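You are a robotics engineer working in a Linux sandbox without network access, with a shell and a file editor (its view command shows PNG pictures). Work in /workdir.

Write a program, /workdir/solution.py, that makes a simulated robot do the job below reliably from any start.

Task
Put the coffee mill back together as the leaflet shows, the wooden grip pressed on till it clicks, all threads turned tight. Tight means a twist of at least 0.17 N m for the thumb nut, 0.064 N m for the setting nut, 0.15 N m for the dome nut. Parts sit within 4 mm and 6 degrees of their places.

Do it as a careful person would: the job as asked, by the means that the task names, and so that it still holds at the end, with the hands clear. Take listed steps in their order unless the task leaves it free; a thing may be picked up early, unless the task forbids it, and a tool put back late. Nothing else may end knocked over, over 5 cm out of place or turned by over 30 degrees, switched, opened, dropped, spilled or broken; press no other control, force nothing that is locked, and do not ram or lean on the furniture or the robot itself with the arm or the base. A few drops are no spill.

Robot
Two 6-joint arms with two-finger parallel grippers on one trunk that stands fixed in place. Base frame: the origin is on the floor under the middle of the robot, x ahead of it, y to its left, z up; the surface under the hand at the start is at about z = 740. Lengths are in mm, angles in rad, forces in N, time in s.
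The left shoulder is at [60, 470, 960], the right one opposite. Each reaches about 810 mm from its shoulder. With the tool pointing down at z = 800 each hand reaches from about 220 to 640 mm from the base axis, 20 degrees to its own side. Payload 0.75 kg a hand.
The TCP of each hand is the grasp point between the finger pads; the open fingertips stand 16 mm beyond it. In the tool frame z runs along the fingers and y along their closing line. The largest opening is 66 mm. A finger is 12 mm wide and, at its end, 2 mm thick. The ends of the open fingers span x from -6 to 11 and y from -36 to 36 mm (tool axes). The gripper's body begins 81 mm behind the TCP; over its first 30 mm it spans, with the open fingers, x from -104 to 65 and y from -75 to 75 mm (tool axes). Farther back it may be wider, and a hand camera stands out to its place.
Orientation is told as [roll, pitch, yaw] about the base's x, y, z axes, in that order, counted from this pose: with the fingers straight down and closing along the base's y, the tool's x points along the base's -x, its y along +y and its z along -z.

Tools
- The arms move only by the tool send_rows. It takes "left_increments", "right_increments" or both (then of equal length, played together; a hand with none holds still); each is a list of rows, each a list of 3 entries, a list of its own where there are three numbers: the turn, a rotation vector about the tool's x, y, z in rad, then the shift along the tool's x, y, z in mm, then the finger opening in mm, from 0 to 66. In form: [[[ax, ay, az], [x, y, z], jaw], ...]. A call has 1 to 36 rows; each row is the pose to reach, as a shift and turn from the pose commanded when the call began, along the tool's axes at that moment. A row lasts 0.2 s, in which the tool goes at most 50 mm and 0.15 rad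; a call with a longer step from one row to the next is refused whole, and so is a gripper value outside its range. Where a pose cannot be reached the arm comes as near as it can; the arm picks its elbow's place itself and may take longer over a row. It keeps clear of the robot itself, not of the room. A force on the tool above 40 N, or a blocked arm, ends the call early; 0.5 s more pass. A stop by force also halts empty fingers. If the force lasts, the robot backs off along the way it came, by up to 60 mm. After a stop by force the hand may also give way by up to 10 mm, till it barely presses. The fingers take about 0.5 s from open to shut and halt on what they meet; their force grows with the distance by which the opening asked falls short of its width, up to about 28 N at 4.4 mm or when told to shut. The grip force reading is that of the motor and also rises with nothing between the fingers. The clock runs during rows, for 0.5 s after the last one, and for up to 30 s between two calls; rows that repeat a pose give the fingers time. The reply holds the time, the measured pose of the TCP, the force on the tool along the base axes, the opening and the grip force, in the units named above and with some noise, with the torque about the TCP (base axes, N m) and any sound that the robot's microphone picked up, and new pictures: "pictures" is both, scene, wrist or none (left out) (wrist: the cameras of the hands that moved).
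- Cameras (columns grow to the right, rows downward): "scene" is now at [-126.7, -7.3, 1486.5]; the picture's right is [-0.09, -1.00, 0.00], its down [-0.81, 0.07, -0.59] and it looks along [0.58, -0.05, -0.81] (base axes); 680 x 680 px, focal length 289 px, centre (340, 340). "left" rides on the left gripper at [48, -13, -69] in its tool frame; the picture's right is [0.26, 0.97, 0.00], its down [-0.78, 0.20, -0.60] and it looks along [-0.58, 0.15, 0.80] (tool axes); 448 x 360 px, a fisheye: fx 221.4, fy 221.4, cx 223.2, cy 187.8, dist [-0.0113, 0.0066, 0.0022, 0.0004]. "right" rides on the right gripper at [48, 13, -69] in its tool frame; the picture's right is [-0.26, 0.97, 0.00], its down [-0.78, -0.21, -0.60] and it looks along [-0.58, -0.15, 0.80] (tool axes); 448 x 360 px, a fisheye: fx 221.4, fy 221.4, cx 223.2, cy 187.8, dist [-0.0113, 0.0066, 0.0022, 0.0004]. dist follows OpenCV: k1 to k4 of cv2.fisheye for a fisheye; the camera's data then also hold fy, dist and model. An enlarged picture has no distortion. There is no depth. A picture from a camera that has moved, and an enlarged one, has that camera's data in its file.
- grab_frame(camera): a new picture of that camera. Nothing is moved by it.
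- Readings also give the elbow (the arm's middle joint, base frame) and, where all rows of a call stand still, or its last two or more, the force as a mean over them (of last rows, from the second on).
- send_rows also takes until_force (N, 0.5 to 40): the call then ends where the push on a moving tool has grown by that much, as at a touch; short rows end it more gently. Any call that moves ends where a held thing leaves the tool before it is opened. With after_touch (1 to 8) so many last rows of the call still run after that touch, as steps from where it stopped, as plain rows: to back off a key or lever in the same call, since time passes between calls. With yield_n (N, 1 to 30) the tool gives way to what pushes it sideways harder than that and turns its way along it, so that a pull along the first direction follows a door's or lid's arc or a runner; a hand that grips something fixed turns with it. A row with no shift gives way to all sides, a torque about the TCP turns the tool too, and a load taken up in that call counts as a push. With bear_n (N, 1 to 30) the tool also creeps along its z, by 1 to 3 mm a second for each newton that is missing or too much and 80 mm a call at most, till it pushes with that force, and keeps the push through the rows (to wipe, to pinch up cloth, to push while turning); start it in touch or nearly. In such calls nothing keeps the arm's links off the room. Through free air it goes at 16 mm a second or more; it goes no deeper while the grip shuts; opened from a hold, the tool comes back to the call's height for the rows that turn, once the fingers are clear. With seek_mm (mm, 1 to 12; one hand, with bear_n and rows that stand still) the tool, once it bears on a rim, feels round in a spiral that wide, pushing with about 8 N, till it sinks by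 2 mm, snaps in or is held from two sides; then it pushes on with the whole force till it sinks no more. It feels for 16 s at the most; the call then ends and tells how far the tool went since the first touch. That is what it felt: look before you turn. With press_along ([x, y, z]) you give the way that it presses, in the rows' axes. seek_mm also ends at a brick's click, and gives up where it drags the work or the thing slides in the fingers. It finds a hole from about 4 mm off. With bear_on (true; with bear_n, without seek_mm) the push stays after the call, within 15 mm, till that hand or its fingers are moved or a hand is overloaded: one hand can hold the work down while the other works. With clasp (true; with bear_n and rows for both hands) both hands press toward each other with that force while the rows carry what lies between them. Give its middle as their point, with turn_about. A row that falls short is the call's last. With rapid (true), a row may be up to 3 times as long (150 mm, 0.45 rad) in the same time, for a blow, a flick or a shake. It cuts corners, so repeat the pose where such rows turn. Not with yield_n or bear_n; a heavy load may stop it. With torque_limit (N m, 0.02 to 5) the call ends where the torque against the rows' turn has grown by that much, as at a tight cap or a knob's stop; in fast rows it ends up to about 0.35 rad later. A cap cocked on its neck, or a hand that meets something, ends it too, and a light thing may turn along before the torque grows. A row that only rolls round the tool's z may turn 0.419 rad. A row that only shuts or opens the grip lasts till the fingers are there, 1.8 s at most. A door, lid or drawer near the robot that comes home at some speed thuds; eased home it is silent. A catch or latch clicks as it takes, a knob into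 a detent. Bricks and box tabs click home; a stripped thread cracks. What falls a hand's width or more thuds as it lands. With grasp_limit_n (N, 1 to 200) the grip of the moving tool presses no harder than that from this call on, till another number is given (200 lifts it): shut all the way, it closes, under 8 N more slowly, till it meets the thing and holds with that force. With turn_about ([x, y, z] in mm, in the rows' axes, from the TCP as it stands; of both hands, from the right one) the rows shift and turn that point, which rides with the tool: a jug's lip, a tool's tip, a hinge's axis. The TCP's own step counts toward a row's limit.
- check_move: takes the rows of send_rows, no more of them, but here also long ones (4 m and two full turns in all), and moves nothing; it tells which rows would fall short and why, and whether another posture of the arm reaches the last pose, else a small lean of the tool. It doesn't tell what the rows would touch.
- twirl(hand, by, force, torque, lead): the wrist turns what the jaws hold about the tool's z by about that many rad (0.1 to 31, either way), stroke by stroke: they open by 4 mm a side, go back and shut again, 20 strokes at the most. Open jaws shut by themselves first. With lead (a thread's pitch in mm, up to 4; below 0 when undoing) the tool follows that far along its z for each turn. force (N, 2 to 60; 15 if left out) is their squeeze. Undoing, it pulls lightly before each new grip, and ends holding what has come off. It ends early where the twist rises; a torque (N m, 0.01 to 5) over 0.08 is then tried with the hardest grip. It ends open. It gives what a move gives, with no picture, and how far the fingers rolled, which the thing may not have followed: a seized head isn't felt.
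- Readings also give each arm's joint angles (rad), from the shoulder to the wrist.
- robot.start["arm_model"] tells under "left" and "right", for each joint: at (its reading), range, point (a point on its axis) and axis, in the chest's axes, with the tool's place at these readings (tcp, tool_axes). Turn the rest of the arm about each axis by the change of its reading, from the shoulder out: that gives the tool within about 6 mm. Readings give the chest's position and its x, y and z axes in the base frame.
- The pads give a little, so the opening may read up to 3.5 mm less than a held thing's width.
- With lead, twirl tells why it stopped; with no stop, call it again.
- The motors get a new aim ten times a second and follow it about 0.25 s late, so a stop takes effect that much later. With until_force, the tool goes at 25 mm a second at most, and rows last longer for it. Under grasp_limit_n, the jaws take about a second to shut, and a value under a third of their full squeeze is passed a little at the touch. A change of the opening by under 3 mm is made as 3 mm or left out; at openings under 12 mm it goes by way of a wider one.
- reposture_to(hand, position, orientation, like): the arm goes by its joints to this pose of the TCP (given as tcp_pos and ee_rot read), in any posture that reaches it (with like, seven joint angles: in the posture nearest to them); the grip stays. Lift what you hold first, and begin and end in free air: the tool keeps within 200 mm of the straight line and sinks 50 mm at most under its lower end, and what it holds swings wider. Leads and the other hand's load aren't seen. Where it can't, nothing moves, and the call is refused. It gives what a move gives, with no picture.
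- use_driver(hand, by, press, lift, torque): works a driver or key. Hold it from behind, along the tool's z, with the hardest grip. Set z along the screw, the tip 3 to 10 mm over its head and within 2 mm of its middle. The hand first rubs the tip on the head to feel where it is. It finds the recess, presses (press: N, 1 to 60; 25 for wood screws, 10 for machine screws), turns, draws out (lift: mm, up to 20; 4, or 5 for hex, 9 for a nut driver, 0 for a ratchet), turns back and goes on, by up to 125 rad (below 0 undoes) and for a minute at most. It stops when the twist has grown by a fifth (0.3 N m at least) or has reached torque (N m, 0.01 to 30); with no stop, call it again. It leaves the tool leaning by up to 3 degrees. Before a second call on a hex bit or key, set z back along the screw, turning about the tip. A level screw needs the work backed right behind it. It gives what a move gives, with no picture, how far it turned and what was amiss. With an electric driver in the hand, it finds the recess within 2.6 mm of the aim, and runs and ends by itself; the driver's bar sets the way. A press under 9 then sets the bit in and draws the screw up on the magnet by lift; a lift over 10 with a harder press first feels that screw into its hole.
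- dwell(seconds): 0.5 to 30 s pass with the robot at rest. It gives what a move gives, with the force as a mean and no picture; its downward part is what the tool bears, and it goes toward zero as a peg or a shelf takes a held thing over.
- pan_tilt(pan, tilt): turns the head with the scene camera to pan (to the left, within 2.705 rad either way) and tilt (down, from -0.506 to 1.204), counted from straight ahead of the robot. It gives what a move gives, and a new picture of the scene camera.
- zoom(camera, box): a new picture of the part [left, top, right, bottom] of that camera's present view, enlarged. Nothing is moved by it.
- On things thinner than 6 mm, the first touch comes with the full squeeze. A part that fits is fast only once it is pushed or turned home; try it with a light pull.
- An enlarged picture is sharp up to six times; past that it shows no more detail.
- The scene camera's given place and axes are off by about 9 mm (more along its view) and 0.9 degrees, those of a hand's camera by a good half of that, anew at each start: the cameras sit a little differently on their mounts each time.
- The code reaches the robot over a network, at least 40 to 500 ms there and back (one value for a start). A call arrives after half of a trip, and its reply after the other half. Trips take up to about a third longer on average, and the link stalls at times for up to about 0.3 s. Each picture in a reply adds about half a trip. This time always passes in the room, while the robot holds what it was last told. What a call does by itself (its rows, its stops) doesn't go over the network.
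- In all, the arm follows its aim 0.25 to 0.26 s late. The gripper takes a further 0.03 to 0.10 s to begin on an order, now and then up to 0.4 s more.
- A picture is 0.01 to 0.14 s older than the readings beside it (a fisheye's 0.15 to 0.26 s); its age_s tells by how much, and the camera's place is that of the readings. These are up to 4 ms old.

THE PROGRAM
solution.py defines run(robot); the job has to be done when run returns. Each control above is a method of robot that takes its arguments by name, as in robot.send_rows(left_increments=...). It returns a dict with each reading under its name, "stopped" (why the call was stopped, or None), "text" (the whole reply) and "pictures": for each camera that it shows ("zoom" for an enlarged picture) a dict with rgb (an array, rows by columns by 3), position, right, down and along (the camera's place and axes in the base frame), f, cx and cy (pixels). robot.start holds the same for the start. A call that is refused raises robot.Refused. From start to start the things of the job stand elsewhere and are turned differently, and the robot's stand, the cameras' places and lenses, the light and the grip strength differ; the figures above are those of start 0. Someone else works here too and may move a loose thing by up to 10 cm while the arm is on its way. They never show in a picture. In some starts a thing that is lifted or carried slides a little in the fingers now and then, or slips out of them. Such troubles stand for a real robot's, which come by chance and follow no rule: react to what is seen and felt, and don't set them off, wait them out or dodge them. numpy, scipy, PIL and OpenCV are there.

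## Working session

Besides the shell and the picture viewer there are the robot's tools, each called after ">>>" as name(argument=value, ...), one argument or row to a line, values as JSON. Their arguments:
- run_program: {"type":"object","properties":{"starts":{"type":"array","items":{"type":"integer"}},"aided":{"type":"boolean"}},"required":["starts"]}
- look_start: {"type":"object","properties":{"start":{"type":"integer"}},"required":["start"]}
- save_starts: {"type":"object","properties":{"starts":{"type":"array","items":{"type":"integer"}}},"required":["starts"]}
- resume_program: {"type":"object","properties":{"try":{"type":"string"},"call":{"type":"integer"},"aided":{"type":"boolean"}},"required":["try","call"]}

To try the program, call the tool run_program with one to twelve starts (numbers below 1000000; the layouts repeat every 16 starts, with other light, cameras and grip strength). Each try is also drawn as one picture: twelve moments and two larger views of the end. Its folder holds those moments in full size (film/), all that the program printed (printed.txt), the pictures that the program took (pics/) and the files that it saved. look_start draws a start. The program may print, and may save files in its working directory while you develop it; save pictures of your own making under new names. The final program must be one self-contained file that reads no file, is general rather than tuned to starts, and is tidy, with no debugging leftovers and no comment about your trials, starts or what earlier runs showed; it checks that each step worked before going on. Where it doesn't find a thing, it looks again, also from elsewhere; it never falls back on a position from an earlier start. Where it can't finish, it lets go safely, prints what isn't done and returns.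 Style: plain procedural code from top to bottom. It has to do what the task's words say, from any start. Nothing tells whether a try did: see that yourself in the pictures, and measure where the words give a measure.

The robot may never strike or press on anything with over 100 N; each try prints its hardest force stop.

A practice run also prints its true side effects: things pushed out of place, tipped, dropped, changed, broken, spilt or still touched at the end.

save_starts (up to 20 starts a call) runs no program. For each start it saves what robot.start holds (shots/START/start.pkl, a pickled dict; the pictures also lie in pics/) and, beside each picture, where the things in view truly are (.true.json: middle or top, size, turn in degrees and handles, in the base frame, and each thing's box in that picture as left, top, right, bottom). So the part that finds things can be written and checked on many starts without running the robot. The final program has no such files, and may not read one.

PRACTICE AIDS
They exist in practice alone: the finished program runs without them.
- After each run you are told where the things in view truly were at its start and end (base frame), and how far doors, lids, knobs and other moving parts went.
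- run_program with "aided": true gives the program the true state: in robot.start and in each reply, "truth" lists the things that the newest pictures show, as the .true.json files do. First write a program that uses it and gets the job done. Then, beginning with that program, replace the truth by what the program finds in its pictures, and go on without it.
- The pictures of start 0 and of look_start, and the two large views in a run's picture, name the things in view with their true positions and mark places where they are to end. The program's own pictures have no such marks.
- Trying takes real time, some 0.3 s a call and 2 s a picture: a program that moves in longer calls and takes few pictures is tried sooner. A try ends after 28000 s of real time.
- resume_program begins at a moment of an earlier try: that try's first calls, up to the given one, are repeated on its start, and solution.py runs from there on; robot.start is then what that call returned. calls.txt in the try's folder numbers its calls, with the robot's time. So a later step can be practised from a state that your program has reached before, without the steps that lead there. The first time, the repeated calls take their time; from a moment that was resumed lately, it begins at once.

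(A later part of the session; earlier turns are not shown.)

```bash
cd /workdir && cat src/5_plan.py; sed -n 1,200p src/1_shapes.py
```

```text
# ---------------------------------------------------------------- grips and ways

FINGER_BULK = [(16, -6, 11, 0, 2), (-27, -19, 24, 0, 23), (-50, -28, 32, 5, 31), (-80, -28, 32, 6, 33)]
FINGER_PLANES = [np.unique(ConvexHull(corners).equations.round(4), axis=0) for corners in finger_slices(FINGER_BULK)]
BODY_BULK = [np.vstack([grid((-21, 21), (-75, 75), (-104, -80)), grid((-33, 33), (-25, 25), (-104, -80))]),
             grid((30, 65), (-29, 29), (-92, -65)), grid((-116, -20), (-24, 24), (-148, -96)),
             grid((-32, 32), (-32, 32), (-230, -100))]
BODY_CORNERS = np.vstack(BODY_BULK)
BODY_PLANES = [np.unique(ConvexHull(corners).equations.round(4), axis=0) for corners in BODY_BULK]
# The robot's own base plate, and a wall behind the parts that keeps the hands off the leaflet.
BOUNDS = np.vstack([grid((120, 150, 180), span(400, 8), (810, 830)),
                    [(730 + .15 * up, y, TABLE + up) for y in range(-560, -50, 12) for up in range(0, 360, 12)]])
ANY_TILT = (-90, 90)
MAKESHIFT = 200  # the cost of a grip that will only do for moving a part on the table
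CRAMPED = 2000  # the cost of a grip for which the fingers have to nudge something aside
WORK = dict(spot=None,  # where the mill is put together
            reserved=[],  # the room kept for it till it is there
            strays=[],  # parts that have to be looked for
            missed=[],  # poses in which the fingers failed to grip
            turned={})  # how far each nut has been turned


def opening_for(width):
    return min(66, max(width, 16) + 14)


def proper_grips(kind):
    """The ways to hold a part: the tool's pose in the part's frame, the width held and how much worse the grip is."""
    if kind == 'hopper':  # by its sloping wall
        wall = frame([0, -37.5, 24], turn([np.radians(27), 0, 0]))
        return [(wall @ aim([0, 0, 0], yaw, tilt) @ frame([-2, 0, -8]), 3, abs(tilt))
                for yaw in (0, 180) for tilt in (0, -20, 20)]
    spots = {  # x, y, height of the fingertips, directions of the tool, width
        'case': [(-52.9, y, z, (90, -90), 8) for y in (-12, 0, 12) for z in (66, 71)]
        + [(x, -49.7, z, (0,), 14.3) for x in (-12, 0) for z in (66, 71)],
        'board': [(41.2, 0, 1.5, (90, -90), 41.6), (0, 41.2, 1.5, (0, 180), 41.6)],
        'tray': [(-26, 0, 14, (0, 180), 56.8)],
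        'ring': [(0, 0, 17, (0,), 52)],
        'spindle': [(0, 0, 82, (0,), 8)],
        'bridge': [(0, 0, -3, (90,), 18)],
        'thumb': [(0, 0, 2.5, (15,), 24.1)],
        'spacer': [(0, 0, 2.5, (0,), 16)],
        'setting': [(0, 0, 2, (0,), 32.3)],
        'crank': [(0, 0, 2, (78, 90, 102, -78, -90, -102), 19.2)],
        'collar': [(0, 0, 2, (0,), 18)],
        'dome': [(0, 0, 2, (22.5,), 23.3)],
        'grip': [(0, 0, 19, (0,), 28)]}[kind]
    grips = []
    for x, y, low, yaws, width in spots:
        for tilt in (0, 12, 24, 35, 43, 50, 56, -12, -24, -35, -43, -50):
            height = low + 5 * np.cos(np.radians(tilt)) + 8.5 * abs(np.sin(np.radians(tilt)))
            pads = frame([0 if kind == 'dome' and not tilt else -2 - (tilt > 0), 0, -11])
            worse = max(tilt, -1.3 * tilt) + min(abs(x), abs(y))
            grips += [(aim([x, y, height], yaw, tilt) @ pads, width, worse) for yaw in yaws]
    return grips


def makeshift_grips(kind):
    """Ways to hold a part from any side, for when it has fallen or is hemmed in."""
    if kind == 'board':
        return [(flat(yaw=askew) @ grip, width + .7, worse + MAKESHIFT)
                for grip, width, worse in proper_grips(kind) for askew in (-9, 9)]
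    spots = {  # the place between the pads, the stance in which the closing line is level, its direction, the width
        'case': [((52.9, 0, 75), 0, 90, 8), ((0, 49.7, 75), 0, 0, 14.3)],
        'tray': [((0, 0, 18), 0, 0, 56.8)] + [((5, y, 24), 0, 0, 3.8) for y in (-26.5, 26.5)]
        + [((5, y, 15.6), 90, 0, 31.3) for y in (-23, 23)],
        'ring': [((0, 0, 22), 0, 0, 52), ((0, 0, 9), 0, 0, 40.2)],
        'spindle': [((0, 0, 42), 0, 0, 8)],
        'hopper': [((0, 28.8, 3), 0, 0, 3), ((0, 0, 2), 0, 0, 60.8)],
        'bridge': [((0, y, 2.9), roll, 90, width) for y in span(40, 20) for roll, width in ((0, 18), (90, 5.8))],
        'thumb': [((0, 0, 8), 0, 0, 24.1)],
        'spacer': [((0, 0, 6), 0, 0, 16)],
        'setting': [((0, 0, 5), 0, 18, 32.3)],
        'crank': [((0, 0, 7), 0, 90, 19.2), ((0, 0, 6.9), 90, 90, 13.8), ((0, -80.2, 17), 0, 0, 6.4)]
        + [((0, y, 2.6), roll, 90, width) for y in (-30, -52) for roll, width in ((0, 10.8), (90, 5.3))],
        'collar': [((0, 0, 4), 0, 0, 18)],
        'dome': [((0, 0, 6), 0, 0, 23.3)],
        'grip': [((0, 0, 27), 0, 0, 28), ((0, 0, 9), 0, 0, 17.8)]}[kind]
    return [(frame(place, stance(kind, roll)[:3, :3].T) @ aim([0, 0, 0], yaw + about, tilt) @ frame([-2, 0, -11]),
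             width, MAKESHIFT + norm(place - DOTS[kind].mean(0)))
            for place, roll, yaw, width in spots for about in all_round(1 + (kind in (*SYMMETRY, 'hopper')))
            for tilt in all_round(36)]


# Grips come in families, whose members differ only by a turn that the part's shape doesn't show.
GRIPS = {kind: [([flat(yaw=yaw) @ grip for yaw in all_round({**SYMMETRY, **FLATS}.get(kind, 24))], width, worse)
                for grip, width, worse in proper_grips(kind) + makeshift_grips(kind)] for kind in TINTS}


def obstacles(*apart_from):
    return np.vstack([BOUNDS, *WORK['reserved'], *(dots_of(name) for name in THINGS if name not in apart_from)])


def gaps(pose, opening, dots):
    """How far the dots stay from the gripper's body and from its fingers."""
    dots = apply(inv(pose), dots)
    dots = dots[(np.abs(dots - [-25, 0, -105]) < [115, 100, 145]).all(1)]
    beside = np.c_[dots[:, 0], np.abs(dots[:, 1]) - opening / 2, dots[:, 2]]
    return [min((planes[:, :3] @ near.T + planes[:, 3:]).max(0).min(initial=25) for planes in bulk)
            for near, bulk in ((dots, BODY_PLANES), (beside, FINGER_PLANES))]


def strain(hand, pose, rise=0):
    """How awkward a pose is for the arm; infinite where it can't reach it, or rise from it."""
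    angles = np.array([angles_for(hand, pose), angles_for(hand, raised(pose, rise))])
    if (angles < LOWEST).any() or (angles > HIGHEST).any():
        return np.inf
    _, shoulder, elbow, forearm, _, wrist = angles[0]
    return (1000 * max(0, shoulder - 1.34) + 60 * max(0, .75 - elbow) + 200 * max(0, .6 - angles[:, 2].min())
            + 10 * abs(forearm) + 3 * abs(wrist))


def sunk(pose, opening):
    """How far the fingertips would reach into the table."""
    return max(0, TABLE + .5 - apply(pose, grid((-2, 9), (-opening / 2, opening / 2), [16]))[:, 2].min())


def holds(name, pose, wanted, leaving=False):
    """For each wanted hand and family of grips that can hold a part in a pose: the least cost and its grip."""
    kind, dots, own = kind_of(name), obstacles(name), dots_of(name, pose)
    dots = dots[norm(dots[:, :2] - pose[:2, 3], axis=1) < 230]
    rise = ENTRIES[kind][1] + 8 if own[:, 2].min() > TABLE + 50 else 60
    best = {}
    for hand, family in wanted:
        grips, width, _ = GRIPS[kind][family]
        for grip in grips:
            there, opening = pose @ grip, opening_for(width)
            headroom = (BODY_CORNERS @ there[2, :3]).min() + there[2, 3] - TABLE
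            if headroom < 1.5 or sunk(there, opening) > 6 + 8 * leaving:
                continue
            cost = strain(hand, there, rise) + 100 * abs(there[2, 1]) + 10 * sunk(there, opening)
            if cost >= best.get((hand, family), [np.inf])[0]:
                continue
            body, fingers = np.min([gaps(raised(there, up), opening - 6 * leaving, dots) for up in (0, 30)], 0)
            own_body, own_fingers = np.min([gaps(raised(there, up), opening, own) for up in (0, 8)], 0)
            room = min(body, fingers + 2, 2 * own_body, headroom)
            if min(body, 2 * own_body) < 1.5 or own_fingers < -.5 or leaving and room < 1.5:
                continue
            cost += (200 / room if room > 1.5 else CRAMPED + 100 * (1.5 - room)) + 60 * (own_fingers < .8)
            cost += 300 * sum(norm(change_to(there, miss) * [1, 1, 1, 40, 40, 40]) < 14 for miss in WORK['missed'])
            if cost < best.get((hand, family), [np.inf])[0]:
                best[hand, family] = cost, grip
    return best


def any_hold(name):
    return [(hand, family) for hand in ARMS for family in range(len(GRIPS[kind_of(name)]))]


def final_holds(name, goal, tilts):
    """The proper grips with which a part can be left at its goal, with the tool's tilt within limits."""
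    families = [family for family, (grips, _, worse) in enumerate(GRIPS[kind_of(name)]) if worse < MAKESHIFT
                and tilts[0] - 3 < -np.degrees(np.arcsin((goal @ grips[0])[2, 0])) < tilts[1] + 3]
    return holds(name, goal, [(hand, family) for hand in ARMS for family in families], True)


def best_carry(name, taking, leaving, goal):
    """The best of the holds that do for both taking and leaving: cost, hand, grip, width and the part's end pose."""
    plans = [(np.inf,)]
    for hand, family in sorted(taking.keys() & leaving.keys()):
        (cost, grip), (more, last_grip) = taking[hand, family], leaving[hand, family]
        _, width, worse = GRIPS[kind_of(name)][family]
        plans.append((cost + more + worse, hand, grip, width, goal @ last_grip @ inv(grip)))
    return min(plans, key=lambda plan: plan[0])


def lifted(hand, angles, height):
    """The joint angles with the tool brought up to a height, and drawn in where the arm is too short for that."""
    pose = true_pose(hand, angles)
    if pose[2, 3] > height - 5:
        return angles
    for inward in range(0, 120, 10):
        angles = angles_for(hand, frame([*unit(SHOULDERS[hand][:2] - pose[:2, 3]) * inward, height - pose[2, 3]]) @ pose)
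        if angles[2] > .55:
            break
    return np.clip(angles, LOWEST - .2, HIGHEST + [0, 0, 0, .2, 0, .2])


def room_along(hand, corners, dots):
    """The least room that the hand and its load have on a way, apart from near its ends."""
    arm = ARMS[hand]
    poses = [true_pose(hand, angles) for a, b in zip(corners, corners[1:])
             for angles in np.linspace(a, b, 2 + int(np.abs(b - a) @ [22, 22, 14, 7, 7, 3]))]
    tree, room = cKDTree(dots), 25
    for pose in poses:
        here = min(gaps(pose, arm['width'] if arm['held'] else arm['jaw'], dots))
        if arm['held']:
            load = dots_of(arm['held'], pose @ inv(arm['grip']))
            load = load[::len(load) // 400 + 1]
            here = min(here, tree.query(load, distance_upper_bound=25)[0].min(), load[:, 2].min() - TABLE)
        from_end = min(norm(change_to(pose, end) * [1, 1, 1, 60, 60, 60]) for end in (poses[0], poses[-1]))
        room = min(room, here + max(0, 20 - from_end / 4))
    return room


def travel(hand, pose, speed=36):
    """Goes to a pose by the lowest way that clears everything."""
    arm = ARMS[hand]
    if arm['held'] != 'case':
        arm['bias'] = np.zeros(6)
    start, end, dots, ways = arm['goal'], angles_for(hand, pose), obstacles(arm['held'])[::3], []
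    for height in np.arange(min(pose[2, 3], tool(hand)[2, 3], 1000), 1070, 30):
        corners = [start, lifted(hand, start, height), lifted(hand, end, height), end]
        ways.append((room_along(hand, corners, dots), corners))
        if ways[-1][0] > 19:
            break
    corners = max(ways, key=lambda way: way[0])[1]
    follow(hand, [angles for a, b in zip(corners, corners[1:]) if a is not b
                  for angles in path_between(hand, a, b, speed, False)])


def park(*hands):
    for hand in hands:
        pose = aim([340, 390 * np.sign(SHOULDERS[hand][1]), 1020], 0)
        if norm(tool(hand)[:3, 3] - pose[:3, 3]) > 30 and not ARMS[hand]['barring']:
            travel(hand, pose)


def other(hand):
    return 'left' if hand == 'right' else 'right'


def hover_over(place, height):
    """Brings an open hand to a height over a place, or higher if there is no room there.

    Yields that hand twice: with its camera on one side of the place, and on the other.
    """
    dots, ways = obstacles()[::2], [(np.inf, None, ())]
    for more, yaw, tilt in grid((0, 40, 80, 130), all_round(12), (0, 24, 43)):
        poses = [aim(place, yaw, tilt) @ flat(0, 0, -height - more, about) for about in (-65, 65)]
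        if min(min(gaps(pose, 66, dots)) for pose in poses) > 18:
            ways += [(max(strain(hand, pose) for pose in poses) + tilt + 2 * more, hand, poses) for hand in ARMS]
    _, hand, poses = min(ways, key=lambda way: way[0])
    for pose in poses:
        park(other(hand))
        ARMS[hand]['jaw'] = 66
        travel(hand, pose)
        yield hand


"""Puts the coffee mill together as its leaflet shows.

The parts are found by fitting the edges of their shapes to the pictures. The same fits tell how the cameras sit and
how far the joints are off their readings. Lengths are in mm; a pose is a 4 x 4 matrix in the base frame.
"""
import cv2
import numpy as np
from numpy.linalg import inv, norm
from scipy import sparse
from scipy.optimize import least_squares
from scipy.spatial import ConvexHull, cKDTree
from scipy.spatial.transform import Rotation

TABLE = 740.0


# ---------------------------------------------------------------- poses

def turn(vector):
    return cv2.Rodrigues(np.array(vector, float))[0]


def frame(place=(0, 0, 0), axes=np.eye(3)):
    pose = np.eye(4)
    pose[:3, :3] = axes
    pose[:3, 3] = place
    return pose


def flat(x=0, y=0, z=0, yaw=0):
    """A level pose; yaw is in degrees."""
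    return frame([x, y, z], turn([0, 0, np.radians(yaw)]))


def apply(pose, points):
    return np.asarray(points, float) @ pose[:3, :3].T + pose[:3, 3]


def unit(vectors):
    return vectors / (norm(vectors, axis=-1, keepdims=True) + 1e-12)


def raised(pose, height):
    return frame([0, 0, height]) @ pose


def nudged(pose, change):
    """The pose shifted by change[:3] and turned about its own origin by change[3:], both along the base axes."""
    return frame(pose[:3, 3] + change[:3], turn(change[3:]) @ pose[:3, :3])


def change_to(goal, pose):
    return np.r_[goal[:3, 3] - pose[:3, 3], Rotation.from_matrix(goal[:3, :3] @ pose[:3, :3].T).as_rotvec()]


def yaw_of(pose):
    return np.degrees(np.arctan2(pose[1, 0], pose[0, 0]))


def tilt_of(pose):
    return np.degrees(np.arccos(np.clip(pose[2, 2], -1, 1)))


def aligned(pose, axis=(0, 0, 1)):
    """The pose turned the shortest way till its z lies along the axis."""
    across = np.cross(pose[:3, 2], axis)
    return nudged(pose, np.r_[0, 0, 0, unit(across) * np.arctan2(norm(across), pose[:3, 2] @ axis)])


def grid(*ranges):
    return np.array(np.meshgrid(*ranges, indexing='ij'), float).reshape(len(ranges), -1).T


def span(reach, step):
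    return np.arange(-int(reach / step), int(reach / step) + 1) * step


def all_round(count, first=0):
    return first + np.arange(count) * 360 / count


# ---------------------------------------------------------------- shapes

def lathe(profile, sides=32, at=(0, 0)):
    """Corners and triangles of the solid that a list of (radius, height) sweeps."""
    angles = 2 * np.pi * np.arange(sides) / sides
    corners = [(at[0] + r * np.cos(a), at[1] + r * np.sin(a), z) for r, z in profile for a in angles]
    faces = []
    for i in range(len(profile) - 1):
        for j in range(sides):
            a, b = i * sides + j, i * sides + (j + 1) % sides
            if profile[i][0]:
                faces.append((a, b, b + sides))
            if profile[i + 1][0]:
                faces.append((a, b + sides, a + sides))
    return np.array(corners), np.array(faces)


def hull(corners):
    corners = np.array(corners, float)
    shell = ConvexHull(corners)
    faces = shell.simplices.copy()
    a, b, c = corners[faces.T]
    inward = (np.cross(b - a, c - a) * shell.equations[:, :3]).sum(1) < 0
    faces[inward] = faces[inward, ::-1]
    return corners, faces


def box(x0, x1, y0, y1, z0, z1):
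    return hull(grid((x0, x1), (y0, y1), (z0, z1)))


def tube(outer, inner, height):
    return lathe([(inner, 0), (outer, 0), (outer, height), (inner, height), (inner, 0)])


def prism(radius, height, sides):
    return lathe([(0, 0), (radius, 0), (radius, height), (0, height)], sides)


def hole(radius, height, y=0):
    """The two rims of a hole through a solid."""
    return lathe([(radius + .05, height + .02), (radius, height + .02), (radius, -.02), (radius + .05, -.02)], 32, (0, y))


def stud(side):
    return lathe([(2.9, 83.9), (2.9, 141.3), (2.1, 143.6), (0, 143.6)], 16, (0, side * 50))


def case_solids():
    solids = [box(-64.3, 64.3, -64.3, 64.3, .5, 8.3), box(-17.3, 17.3, -42.5, 42.5, 60.5, 66.9),
              box(-56.8, -48.9, -42.5, 42.5, 45.8, 83.9), box(48.9, 56.8, -42.5, 42.5, 8.7, 83.9)]
    for side in (-1, 1):
        solids += [box(-56.8, 56.8, side * 42.5, side * 56.8, 8.7, 83.9),
                   box(-56.8, 48.9, side * 30.2, side * 42.5, 8.7, 45.8), stud(side)]
    return solids


def tray_solids():
    knob, knob_faces = lathe([(3, 45.5), (3, 54), (7.8, 55.5), (7.8, 59.6), (4, 62.6), (0, 62.6)], 16)
    rings = [(0, 0, 0), (51.4, 28.4, 0), (51.4, 28.4, 31.3), (47.6, 24.6, 31.3), (47.6, 24.6, 3.7), (0, 0, 3.7)]
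    trough = [(10 + a * x, b * y, z) for x, y, z in rings for a, b in ((1, 1), (-1, 1), (-1, -1), (1, -1))]
    return [box(-45.5, -38.7, -28.7, 28.7, 0, 33.3), (np.array(trough), lathe([ring[1:] for ring in rings], 4)[1]),
            (knob[:, ::-1] * [-1, 1, 1] + [0, 0, 17.7], knob_faces)]


def mesh(solids, only_edges=None):
    """Joins solids, and lists the edges between faces that aren't in one plane."""
    starts = np.cumsum([0] + [len(corners) for corners, _ in solids])
    corners = np.vstack([corners for corners, _ in solids])
    faces = np.vstack([faces + start for (_, faces), start in zip(solids, starts)])
    a, b, c = corners[faces.T]
    normals = unit(np.cross(b - a, c - a))
    left_of = {(face[i], face[i - 2]): k for k, face in enumerate(faces.tolist()) for i in range(3)}
    edges = np.array([(i, j, k, left_of[j, i]) for (i, j), k in left_of.items()
                      if i < j and (j, i) in left_of and (not only_edges or (i, j) in only_edges)])
    bend = (normals[edges[:, 2]] * normals[edges[:, 3]]).sum(1)
    return dict(corners=corners, faces=faces, normals=normals, edges=edges[bend < .9999], sharp=bend[bend < .9999] < .6)


def fingertip(side):
    """The forked end of a finger, whose pad lies at y = 0 of the tool."""
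    inner = [(9, 0, 15.7), (-1.3, 0, 15.7), (-20.2, 5.2, -36), (-10, 5.2, -36), (1.5, 2, -4.6), (12.3, 5.2, -36),
             (25.4, 5.2, -36)]
    outer = [(9, 1.1, 15.7), (-1.3, 1.1, 15.7), (-20.7, 24.4, -36), (-10, 24.4, -36), (1.5, 9, -4.6),
             (12.3, 25.1, -36), (18.4, 25.1, -36)]
    faces = [(0, 4, 1), (1, 4, 3), (1, 3, 2), (0, 5, 4), (0, 6, 5)]
    faces += [(a + 7, c + 7, b + 7) for a, b, c in faces]
    for a in range(7):
        faces += [(a, (a + 1) % 7, (a + 1) % 7 + 7), (a, (a + 1) % 7 + 7, a + 7)]
    solid = np.array(inner + outer) * [1, side, 1], np.array(faces)[:, ::-side]
    return mesh([solid], [(0, 1), (1, 2), (3, 4), (4, 5), (0, 6), (7, 13), (8, 9), (7, 8)])


def finger_slices(sections, side=1):
    """Convex pieces of a finger, between cross sections given as (z, x from, x to, y from, y to)."""
    return [np.vstack([grid(s[1:3], s[3:], s[:1]) for s in pair]) * [1, side, 1]
            for pair in zip(sections, sections[1:])]


# Each part stands on z = 0 of its own frame. The case's front faces -x and its studs lie on the y axis.
SHAPES = {
    'case': mesh(case_solids()),
    'studs': mesh([stud(-1), stud(1)]),
    'board': mesh([box(-62, 62, -62, 62, 0, 7.4), hole(20.9, 7.4), hole(3.9, 7.4, 50), hole(3.9, 7.4, -50)]),
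    'tray': mesh(tray_solids()),
    'hopper': mesh([lathe([(27.3, 0), (30.4, 0), (30.4, 7), (43.1, 31.7), (39.9, 31.7), (27.3, 7), (27.3, 0)], 48)]),
    'ring': mesh([lathe([(15.3, 0), (20.1, 0), (20.1, 19.7), (26, 19.7), (26, 24.7), (15.3, 24.7), (15.3, 0)], 40)]),
    'bridge': mesh([box(-9, 9, -61, 61, 0, 5.8), hole(4.5, 5.8), hole(3.75, 5.8, 50), hole(3.75, 5.8, -50)]),
    'crank': mesh([tube(9.6, 4.2, 13.8), box(-5.4, 5.4, -75, -8, 0, 5.3),
                   lathe([(0, 0), (7.9, 0), (7.9, 5.3), (3.2, 5.3), (3.2, 21), (0, 21)], 20, (0, -80.2))]),
    'spindle': mesh([lathe([(0, 0), (14, 0), (14, 7), (7.1, 28), (3.9, 28), (3.9, 110.5), (3, 113), (0, 113)], 24)]),
    'setting': mesh([prism(17, 9.9, 10), hole(4.3, 9.9)]),
    'thumb': mesh([lathe([(0, 4), (12.5, 4), (12.5, 12.9), (0, 12.9)], 12), prism(7, 4, 32), hole(3.3, 12.9)]),
    'dome': mesh([prism(12.6, 11, 8), lathe([(9.55, 11.02), (9.5, 11.02), (8.9, 13.9), (7.3, 16.4), (4.7, 18.2),
                                             (2.5, 19), (0, 19.3)], 24), hole(4.3, 9)]),
    'grip': mesh([lathe([(0, 0), (8.9, 0), (8.9, 20.9), (12.6, 21.9), (14.1, 23.2), (13.8, 31.7), (13, 33.5),
                         (11, 35.3), (0, 37)])]),
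    'spacer': mesh([tube(8, 4.5, 11.9)]),
    'collar': mesh([tube(9, 4.4, 8)]),
```

```bash
cd /workdir && sed -n 200,260p src/1_shapes.py; grep -n "step 15" runs/057_start43/log.txt | head -2; awk '/step 15/{f=1} f' runs/057_start43/log.txt | cut -c1-200 | head -70
```

```text
    'collar': mesh([tube(9, 4.4, 8)]),
    'rest': mesh([box(-42.4, 42.4, 21, 29, 0, 9.5), box(-42.4, 42.4, -29, -21, 0, 9.5),
                  box(-5.8, 5.8, -21, 21, 0, 3.5)]),
}
FINGERTIPS = {side: fingertip(side) for side in (1, -1)}
FINGER_OUTLINE = [(17, -3, 11, -1, 3), (-27, -19, 24, 3.5, 23), (-50, -28, 33, 6.3, 31), (-80, -28, 31, 7, 33)]
FINGERS = {side: mesh([hull(piece) for piece in finger_slices(FINGER_OUTLINE, side)]) for side in (1, -1)}


827:[1735 1998s] ======== step 15 setting nut cpu 41
842:[1775 2057s] ======== step 15 setting nut cpu 44
[1735 1998s] ======== step 15 setting nut cpu 41
[1737 2004s] locate left True 0.94/235 moved [-5.8 -1.6  0. ] setting [611.  248.6 740. ] y16 ERR[-10.   -4.4  -0. ] dy-0.5 t0.0/0
[1739 2005s] locate left True 0.95/243 moved [ 0.7 -0.6  0.6] setting [611.7 248.  740.6] y16 ERR[-9.3 -5.   0.5] dy-0.4 t0.0/0
[1748 2015s] glide True -1.2 at0 [-0.8  0.5  0.9] end [-0.8  0.5  0.9  0.9]
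[1752 2018s] take left setting [613.  247.8 758.3] az-20/t13 miss [-0.1  0.3  2.4  0.1 -0.5 -0.2] w 32.9
[1753 2021s] vantage [  9. -18.   0.] [285.6 -35.9 971.6] az-81/t12
[1755 2027s] MISHAP the setting does not sit in the fingers as it should
[1755 2027s] load 0.37/206 [-11.   -0.8   7.9   3.8   6.7   2.2] setting [283.3 -34.3 948.8] y-45 ERR[-5.7  2.7 -2.2] dy1.2 t0.4/0
[1764 2043s] glide True 1 at0 [-3.1  1.4 -0.9] end [-2.2  1.1 -2.3  1.4]
[1764 2043s] let_go [610.2 248.9 758.4] az-20/t11 w 32.9
[1768 2048s] locate left True 0.92/247 moved [-1.6 -3.1 -0.9] setting [607.5 246.2 739.1] y15 ERR[-9.5 -4.8 -0.9] dy-0.3 t0.0/0
[1775 2057s] mill [ 4.1 -5.3  1.7 -0.2 -0.2  0.1] cas 0.74/14 boa 0.96/388 tra 0.00/0 rin 0.91/85 spi 0.79/48 hop 0.94/265 bri 0.77/141 thu 0.93/78 thu 0.91/84 spa 0.90/55
[1775 2057s]    . case [280.4 -22.2 741.5] y99 ERR[-5.6 -3.   1.6] dy0.2 t0.2/0
[1775 2057s]    . spindle [280.6 -21.5 811.5] y37 ERR[-5.5 -2.8  1. ] dy0.0 t0.3/0
[1775 2057s]    . spacer [280.  -22.4 872.5] y-36 ERR[-5.9 -2.4  1.5] dy-0.0 t0.2/0
[1775 2057s] ======== step 15 setting nut cpu 44
[1777 2062s] locate left True 0.93/239 moved [ 0.8 -1.1  1.7] setting [608.4 245.  740.8] y15 ERR[-8.6 -6.   0.7] dy-0.2 t0.0/0
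[1783 2069s] glide True -1.2 at0 [-2.6  1.1 -0.8] end [-2.6  1.1 -0.8  1.5]
[1786 2072s] take left setting [608.4 244.6 761. ] az-21/t12 miss [ 0.4 -0.4 -0.3  0.1  0.4 -0.2] w 32.9
[1787 2074s] vantage [  9. -18.   0.] [289.6 -40.7 973.3] az-81/t12
[1789 2081s] MISHAP the setting does not sit in the fingers as it should
[1789 2081s] load 0.43/206 [-9.4 -0.6 10.8  4.3  5.3  2.3] setting [290.1 -40.6 955.5] y-45 ERR[-4.9  2.4  0.4] dy0.2 t0.3/1
[1800 2098s] glide False 1 
     x [-4.2 -4.  -3.2 -3.2 -2.6 -0.8  1.2] 
     y [ 1.3  1.4  1.1  1.   1.1  0.3 -0.3] 
     z [ 8.   5.9  3.4  1.3  0.1 -0.  -0.1] 
     F [0.7 0.6 1.4 1.1 3.1 4.8 6.2]
[1800 2098s] let_go [610.2 244.5 760.7] az-21/t12 w 32.9
[1804 2103s] locate left True 0.94/236 moved [-1.6 -3.   0.6] setting [608.4 241.7 740.6] y14 ERR[-8.6 -4.3  0.5] dy0.1 t0.0/0
[1811 2113s] mill [ 0.3  0.1 -0.4  0.  -0.   0. ] cas 0.72/13 boa 0.96/389 tra 0.00/0 rin 0.82/84 spi 0.85/48 hop 0.94/267 bri 0.77/141 thu 0.91/77 thu 0.91/84 spa 0.90/55
[1811 2113s]    . case [280.7 -22.1 741.1] y99 ERR[-5.3 -2.9  1.2] dy0.2 t0.1/0
[1811 2113s]    . spindle [280.9 -21.5 811.1] y37 ERR[-5.2 -2.8  0.6] dy0.0 t0.3/0
[1811 2113s]    . spacer [280.3 -22.4 872.1] y-36 ERR[-5.7 -2.4  1.1] dy0.0 t0.1/0
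[1811 2113s] ======== step 15 setting nut cpu 46
[1813 2118s] locate left False 0.01/223 moved [ 0.9 -6.2  1.9] setting [609.3 235.6 742.4] y19 ERR[57.3  8.6  2.4] dy4.4 t0.0/0
[1817 2122s] SEARCH 3 2 0.92 setting [547.9 224.1 740. ] y15 ERR[-4.1 -2.9 -0. ] dy0.2 t0.0/0
[1821 2135s] EXAMINE True setting [545.4 224.2 739.4] y15 ERR[-6.6 -2.8 -0.7] dy-0.3 t0.0/0 | 0:176+186 0:176+186 0:186+-118 0:186+-118 87:-72+-63
[1823 2147s] locate left True 0.96/229 moved [-2.6 -1.9  0.9] setting [542.8 222.3 740.3] y15 ERR[-9.2 -4.7  0.3] dy-0.4 t0.0/0
[1829 2154s] glide True -1.2 at0 [-3.   1.3  0.3] end [-3.   1.3  0.3  1.6]
[1833 2157s] take left setting [543.3 223.6 761.4] az-22/t12 miss [ 0.5  1.4 -1.1 -0.4  0.3  0.5] w 32.9
[1834 2160s] vantage [  9. -18.   0.] [289.9 -40.7 972.9] az-81/t12
[1836 2166s] MISHAP the setting does not sit in the fingers as it should
[1836 2166s] load 0.39/201 [-9.8 -1.2  9.8  3.9  7.9  1.1] setting [290.9 -40.4 952.4] y-45 ERR[-5.2  3.6  1.4] dy-0.8 t0.3/1
[1846 2181s] glide False 1 
     x [0.7 0.8 0.1 0.7 0.3 0.9 1.5] 
     y [ 1.   1.1  0.1 -0.2 -0.  -0.3 -0.4] 
     z [9.1 6.9 4.  2.3 1.1 1.  0.8] 
     F [1.3 1.1 1.4 1.8 2.8 5.5 9.7]
[1846 2181s] let_go [544.9 221.7 761.1] az-21/t13 w 32.9
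[1850 2186s] locate left True 0.94/221 moved [ 0.  -3.7  0.5] setting [544.5 218.1 740.5] y15 ERR[-8.5 -4.9  0.5] dy-0.6 t0.0/0
[1857 2195s] mill [ 0.2  0.  -0.2  0.  -0.   0. ] cas 0.72/13 boa 0.97/389 tra 0.00/0 rin 0.82/85 spi 0.85/48 hop 0.95/267 bri 0.77/141 thu 0.91/77 thu 0.91/83 spa 0.90/55
[1857 2195s]    . case [280.9 -22.1 740.9] y99 ERR[-5.2 -2.9  1. ] dy0.2 t0.1/0
[1857 2195s]    . spindle [281.  -21.5 810.9] y37 ERR[-5.1 -2.8  0.4] dy0.0 t0.3/0
[1857 2195s]    . spacer [280.4 -22.4 871.9] y-36 ERR[-5.6 -2.4  0.9] dy0.0 t0.0/0
[1857 2195s] ======== step 15 setting nut cpu 57
[1859 2200s] locate left True 0.95/234 moved [-0.7  0.3 -0.1] setting [543.7 218.4 740.4] y15 ERR[-9.3 -4.6  0.4] dy-0.6 t0.0/0
[1866 2208s] glide True -1.2 at0 [-3.3  1.4 -0.7] end [-3.3  1.4 -0.7  1.5]
[1868 2210s] take left setting [545.3 218.3 760.6] az-21/t12 miss [-0.8  0.5  0.1 -0.1  0.   0.1] w 32.9
[1869 2212s] vantage [  9. -18.   0.] [290.  -40.8 972.7] az-81/t12
[1871 2218s] MISHAP the setting does not sit in the fingers as it should
[1871 2218s] load 0.37/203 [-9.8 -1.1  9.1  3.4  8.   0.4] setting [290.4 -40.7 953.3] y-45 ERR[-5.6  3.3  0.3] dy0.3 t0.2/0
[1882 2234s] glide False 1 
     x [ 0.1  0.3  0.3  0.4 -0.5 -0.3 -0.2  0.2] 
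     y [-0.9  0.2  0.1  0.2  0.8  0.9  0.9  0.5] 
     z [10.2  8.2  5.8  3.7  1.3  0.3  0.2 -0.4] 
     F [ 1.1  1.4  1.   1.3  0.8  5.7  8.5 10.4]
[1882 2234s] let_go [544.5 218.7 760.1] az-20/t12 w 32.9
[1886 2240s] locate left True 0.96/230 moved [-0.3 -3.8 -0.3] setting [544.2 214.8 739.7] y16 ERR[-9.8 -4.2 -0.4] dy-0.3 t0.0/0
[1893 2249s] mill [ 0.1  0.  -0.1  0.  -0.   0. ] cas 0.67/13 boa 0.97/389 tra 0.00/0 rin 0.80/86 spi 0.83/48 hop 0.95/267 bri 0.77/142 thu 0.91/77 thu 0.91/83 spa 0.90/55
[1893 2249s]    . case [281.  -22.  740.8] y99 ERR[-5.1 -2.9  0.9] dy0.2 t0.1/0
```

```bash
cd /workdir && cat src/2_vision.py; cat dev/ov.py
```

```text
# ---------------------------------------------------------------- edges in pictures

def piece(pose, shapes=(), spread=(0, 0, 0, 0, 0, 0)):
    """Something rigid for fit() to move: shapes is a list of (mesh, pose in the piece), spread is in mm and degrees."""
    return dict(pose=pose, guess=pose, shapes=list(shapes), spread=np.r_[spread[:3], np.radians(spread[3:])] + 1e-6,
                score=0.0, seen=0)


def camera_of(picture):
    axes = np.array([picture['right'], picture['down'], picture['along']]).T
    return frame(picture['position'], Rotation.from_matrix(axes).as_matrix())


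def view_of(picture, rig, mount, screens=()):
    """A picture with its gradients. The camera sits at mount on the piece rig; screens on the rig block the sight."""
    smooth = cv2.GaussianBlur(picture['rgb'].astype(np.float32), (0, 0), .9)
    level = cv2.blur(cv2.blur(smooth, (21, 21)), (21, 21)) + 25
    return dict(rgb=picture['rgb'], f=picture['f'], centre=np.array([picture['cx'], picture['cy']]) - .5,
                dist=picture.get('dist'), size=np.array(picture['rgb'].shape[1::-1]), rig=rig, mount=mount,
                screens=screens, dx=cv2.Sobel(smooth, cv2.CV_32F, 1, 0, scale=1 / 8) / level,
                dy=cv2.Sobel(smooth, cv2.CV_32F, 0, 1, scale=1 / 8) / level)


def eye(view):
    return view['rig']['pose'] @ view['mount']


def pixel(view, points):
    """Where points, given in the camera's frame, show in the picture."""
    if view['dist'] is None:
        return view['f'] * points[..., :2] / np.maximum(points[..., 2:], 1e-3) + view['centre']
    radius = np.hypot(points[..., 0], points[..., 1]) + 1e-9
    angle = np.arctan2(radius, points[..., 2])
    bent = angle * np.polyval([*view['dist'][::-1], 1], angle * angle)
    return view['f'] * (bent / radius)[..., None] * points[..., :2] + view['centre']


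def in_picture(view, points):
    at = pixel(view, points)
    return (at > 4).all(-1) & (at < view['size'] - 5).all(-1) & (unit(points)[..., 2] > .5)


def outline(view, pieces, spacing=4, crop=True):
    """For each piece the points on its visible edges and the edges' directions there, in the camera's frame."""
    to_camera = inv(eye(view))
    fronts, points, ways, owners = [], [], [], []
    for number, thing in enumerate([*pieces, piece(view['rig']['pose'], view['screens'])]):
        for shape, offset in thing['shapes']:
            pose = to_camera @ thing['pose'] @ offset
            corners, edges = apply(pose, shape['corners']), shape['edges']
            facing = ((shape['normals'] @ pose[:3, :3].T) * corners[shape['faces'][:, 0]]).sum(1) < 0
            fronts.append(corners[shape['faces'][facing]])
            if thing['spread'].max() < 1e-3:
                continue
            one, other = facing[edges[:, 2]], facing[edges[:, 3]]
            a, b = corners[edges[(one != other) | (shape['sharp'] & one), :2].T]
            lengths = norm(unit(a) - unit(b), axis=1) * view['f']
            ends = np.r_[0, np.cumsum(lengths)]
            along = np.arange(spacing / 2, ends[-1], spacing)
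            i = np.searchsorted(ends, along) - 1
            points.append(a[i] + ((along - ends[i]) / lengths[i])[:, None] * (b - a)[i])
            ways.append(unit(b - a)[i])
            owners.append(np.full(len(i), number))
    points, ways, owners = np.vstack(points), np.vstack(ways), np.concatenate(owners)
    shown = in_picture(view, points) | (not crop)
    rays = unit(points)
    ahead = (points - .7 * rays).astype(np.float32)
    for triangles in fronts:
        triangles = triangles[np.abs(np.linalg.det(triangles)) > 1e-3]
        if len(triangles):
            cone = unit(triangles.reshape(-1, 3))
            near = np.flatnonzero(shown & (rays @ cone.mean(0) >= (cone @ cone.mean(0)).min()))
            a, b, c = ahead[near] @ np.ascontiguousarray(inv(triangles).T, np.float32)
            shown[near[((a > 0) & (b > 0) & (c > 0) & (a + b + c > 1)).any(1)]] = False
    return [(points[shown & (owners == n)], ways[shown & (owners == n)]) for n in range(len(pieces))]


def edge_normals(view, points, ways):
    return unit(pixel(view, points + .01 * ways) - pixel(view, points))[:, ::-1] * [1, -1]


def nearby_edges(view, at, normals, reach):
    """Distances to the three strongest edges that cross each normal, and their weights."""
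    steps = np.arange(-reach - 1, reach + 1.01, .5)
    tangents = normals[:, ::-1] * [1, -1]
    across = along = 0
    for aside in (-1.5, 0, 1.5):
        spots = ((at + aside * tangents)[:, None] + steps[:, None] * normals[:, None]).astype(np.float32)
        dx, dy = (cv2.remap(view[key], spots, None, cv2.INTER_CUBIC) / 3 for key in ('dx', 'dy'))
        across = across + dx * normals[:, None, :1] + dy * normals[:, None, 1:]
        along = along + dx * tangents[:, None, :1] + dy * tangents[:, None, 1:]
    across, along = norm(across, axis=2), norm(along, axis=2)[:, 1:-1]
    before, here, after = across[:, :-2], across[:, 1:-1], across[:, 2:]
    weights = ((here > before) & (here >= after)) * here ** 2 / (here ** 2 + .04 ** 2 + 4 * along ** 2)
    distances = steps[1:-1] + .25 * (before - after) / np.minimum(before - 2 * here + after, -1e-9)
    best = np.argsort(-weights, axis=1)[:, :3]
    weights = np.take_along_axis(weights, best, 1)
    return np.take_along_axis(distances, best, 1) * (weights > .12), weights * (weights > .12)


def fit(views, pieces, reaches=(5, 3, 2)):
    """Moves the pieces and the cameras' rigs till the edges lie on those in the pictures, and scores each piece."""
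    movers = list({id(thing): thing for thing in [*pieces, *(view['rig'] for view in views)]}.values())
    columns = {id(thing): np.arange(6 * i, 6 * i + 6) for i, thing in enumerate(movers)}
    stiffness = np.concatenate([thing['spread'] for thing in movers]) ** -2.0
    for reach in reaches:
        blocks = []
        for view in views:
            camera, shown = eye(view), view.get('shows', pieces)
            for thing, (points, ways) in zip(shown, outline(view, shown)):
                if len(points):
                    at, normals, world = pixel(view, points), edge_normals(view, points, ways), apply(camera, points)
                    slope = np.stack([((pixel(view, points + .01 * axis) - at) * normals).sum(1) / .01
                                      for axis in camera[:3, :3]], 1)
                    slopes = np.hstack([slope, np.cross(world - thing['pose'][:3, 3], slope),
                                        -slope, -np.cross(world - view['rig']['pose'][:3, 3], slope)])
                    where = np.tile(np.r_[columns[id(thing)], columns[id(view['rig'])]], (len(points), 1))
                    found = nearby_edges(view, at, normals, reach * max(1, (view['f'] / 400) ** .5))
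                    blocks.append((slopes, where, *found))
        if not blocks:
            return
        slopes, where, distances, weights = map(np.vstack, zip(*blocks))
        jacobian = sparse.csr_matrix((slopes.ravel(), where.ravel(), 12 * np.arange(len(slopes) + 1)),
                                     (len(slopes), len(stiffness)))
        strayed = np.concatenate([change_to(thing['pose'], thing['guess']) for thing in movers])
        step = np.zeros(len(stiffness))
        for blur in np.geomspace(max(reach / 2, .7), max(reach / 6, .5), 6):
            belief = weights * np.exp(-.5 * ((distances - (jacobian @ step)[:, None]) / blur) ** 2)
            belief *= .25 / blur ** 2 / (belief.sum(1, keepdims=True) + .15)
            normal = (jacobian.T @ jacobian.multiply(belief.sum(1)[:, None])).toarray() + np.diag(stiffness)
            step = np.linalg.solve(normal, jacobian.T @ (belief * distances).sum(1) - stiffness * strayed)
        met = ((np.abs(distances - (jacobian @ step)[:, None]) < 1) & (weights > 0)).any(1)
        for thing in movers:
            own = (where[:, ::6] == columns[id(thing)][0]).any(1)
            thing['pose'] = nudged(thing['pose'], step[columns[id(thing)]])
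            thing['seen'], thing['score'] = own.sum(), met[own].sum() / (own.sum() + 5)


def edge_maps(view, blur):
    """How much each pixel looks like an edge of each of eight directions, compared with its surroundings."""
    if view.get('blur') != blur:
        xx, xy, yy = ((view[a] * view[b]).sum(2) for a, b in (('dx', 'dx'), ('dx', 'dy'), ('dy', 'dy')))
        maps = []
        for angle in np.arange(8) * np.pi / 8:
            c, s = float(np.cos(angle)), float(np.sin(angle))
            share = np.square((xx * c * c + 2 * xy * c * s + yy * s * s) / (xx + yy + 1e-9))
            fine = cv2.GaussianBlur(share * share * (xx + yy) / (xx + yy + .04 ** 2), (0, 0), blur)
            maps.append(np.pad((fine - cv2.blur(fine, (21, 21)))[1:-1, 1:-1], 1))
        view['maps'], view['blur'] = np.stack(maps), blur
    return view['maps']


def agreement(view, points, ways, shifts, turns=None, blur=1.5):
    """How well the edges match the picture after each shift (and turn); the poorer ones are given up early."""
    scores, alive = np.zeros(len(shifts)), np.arange(len(shifts))
    if len(points) < 8:
        return scores
    order = np.resize(np.random.default_rng(0).permutation(len(points)), 300)
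    normals = edge_normals(view, points, ways)
    direction = np.round(np.arctan2(normals[:, 1], normals[:, 0]) * 8 / np.pi).astype(int) % 8
    for some in np.split(order, [16, 70]):
        moved = points[some] if turns is None else points[some] @ turns[alive]
        at = np.clip(pixel(view, moved + shifts[alive, None]) + .5, 0, view['size'] - 1).astype(int)
        scores[alive] += edge_maps(view, blur)[direction[some], at[..., 1], at[..., 0]].sum(1) / len(order)
        alive = alive[np.argsort(-scores[alive])[:len(alive) // 10 + 30]]
    return scores


def slide(view, thing, others, shifts, turns=((0, 0, 0),)):
    """Gives the piece the best of the shifts and turns (degrees), as a start for fit()."""
    start, tries = thing['pose'], []
    for angles in np.radians(turns):
        thing['pose'] = nudged(start, np.r_[0, 0, 0, angles])
        scores = agreement(view, *outline(view, [thing, *others], 8)[0], shifts @ eye(view)[:3, :3], blur=2.2)
        tries.append((scores.max(), np.r_[shifts[scores.argmax()], angles]))
    score, change = max(tries, key=lambda entry: entry[0])
    thing['pose'] = nudged(start, change) if score > 0 else start


def swivel(view, pieces):
    """Turns the view's rig about the camera till the pieces roughly match the picture."""
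    points, ways = map(np.vstack, zip(*outline(view, pieces, 5)))
    turns = Rotation.from_rotvec(np.radians(grid(span(10, .7), span(10, .7), span(7, 1.75)))).as_matrix()
    best = turns[agreement(view, points, ways, np.zeros((len(turns), 3)), turns).argmax()]
    view['rig']['pose'] = eye(view) @ frame(axes=best) @ inv(view['mount'])
    view.update(maps=None, blur=None)


def silhouette(view, pieces):
    mask = np.zeros(view['rgb'].shape[:2], np.uint8)
    for thing in pieces:
        for shape, offset in thing['shapes']:
            corners = apply(inv(eye(view)) @ thing['pose'] @ offset, shape['corners'])
            if corners[:, 2].min() > 10:
                for triangle in np.round(pixel(view, corners)).astype(np.int32)[shape['faces']]:
                    cv2.fillConvexPoly(mask, triangle, 1)
    return mask


def tints(view):
    """Each pixel's colour beside the picture's usual one, which is the table's: logs of red/green and blue/green."""
    if 'tints' not in view:
        colour = np.log(cv2.blur(view['rgb'], (3, 3)) + np.float32(8))
        colour = colour[..., ::2] - colour[..., 1:2]
        view['tints'] = colour - np.median(colour[::8, ::8], (0, 1))
    return view['tints']


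"""ov.py run_glob pattern... : overlays of the saved fits -> /tmp/a.png"""
exec(open('/workdir/dev/lib.py').read())
import os
sys.path.insert(0,'/workdir/dev')
from tile import tile
MESH={**SHAPES,**{f'F{s}':FINGERS[s] for s in FINGERS},**{f'T{s}':FINGERTIPS[s] for s in FINGERS}}
PN={}
def load(f):
    d=pickle.load(open(f,'rb')); un=lambda L:[(MESH[k],o) for k,o in L]
    R=os.path.dirname(f)
    if R not in PN:
        N=[n for n,c,r in pickle.load(open(R+'/calls.pkl','rb')) if c in('zoom','grab_frame','pan_tilt')]
        PN[R]=dict(zip(N[::-1],sorted(glob.glob(R+'/pics/*.png'),key=lambda a:-int(os.path.basename(a).split('_')[0]))))
    png=PN[R][d['n']]
    pic=dict(rgb=cv2.imread(png)[:,:,::-1].copy(),f=d['f'],cx=d['centre'][0]+.5,cy=d['centre'][1]+.5,dist=d['dist'])
    return view_of(pic,piece(d['rig']),d['mount'],un(d['screens'])),[dict(t,shapes=un(t['shapes'])) for t in d['pieces']],d
def restore(d):
    S=pickle.loads(d['before']); THINGS.clear(); THINGS.update(S['THINGS']); BUILT[:]=S['BUILT']; WORK.update(S['WORK']); SCENE.update(S['SCENE']); ROBOT['now']=S['now']
    for h in ARMS: ARMS[h].update(S['ARMS'][h])
if __name__=='__main__':
    F=[f for a in sys.argv[1:] if ':' in a for f in sorted(glob.glob('/workdir/runs/%s/v*%s*.pkl'%tuple(a.split(':'))))]
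    ims=[]
    for f in F:
        v,P,d=load(f); ims.append(drawn(v,P) if 'raw' not in sys.argv else (255*(v['rgb'][:,:,::-1]/255.)**.7).astype('uint8'))
    print(ims[0].shape,len(F)); n=len(F); tile(ims,min(n,3) if n<7 else 4,448 if n<7 else 380,labels=[f.split('/')[-2][:3]+'/'+f.split('start')[1][:-4] for f in F])
```

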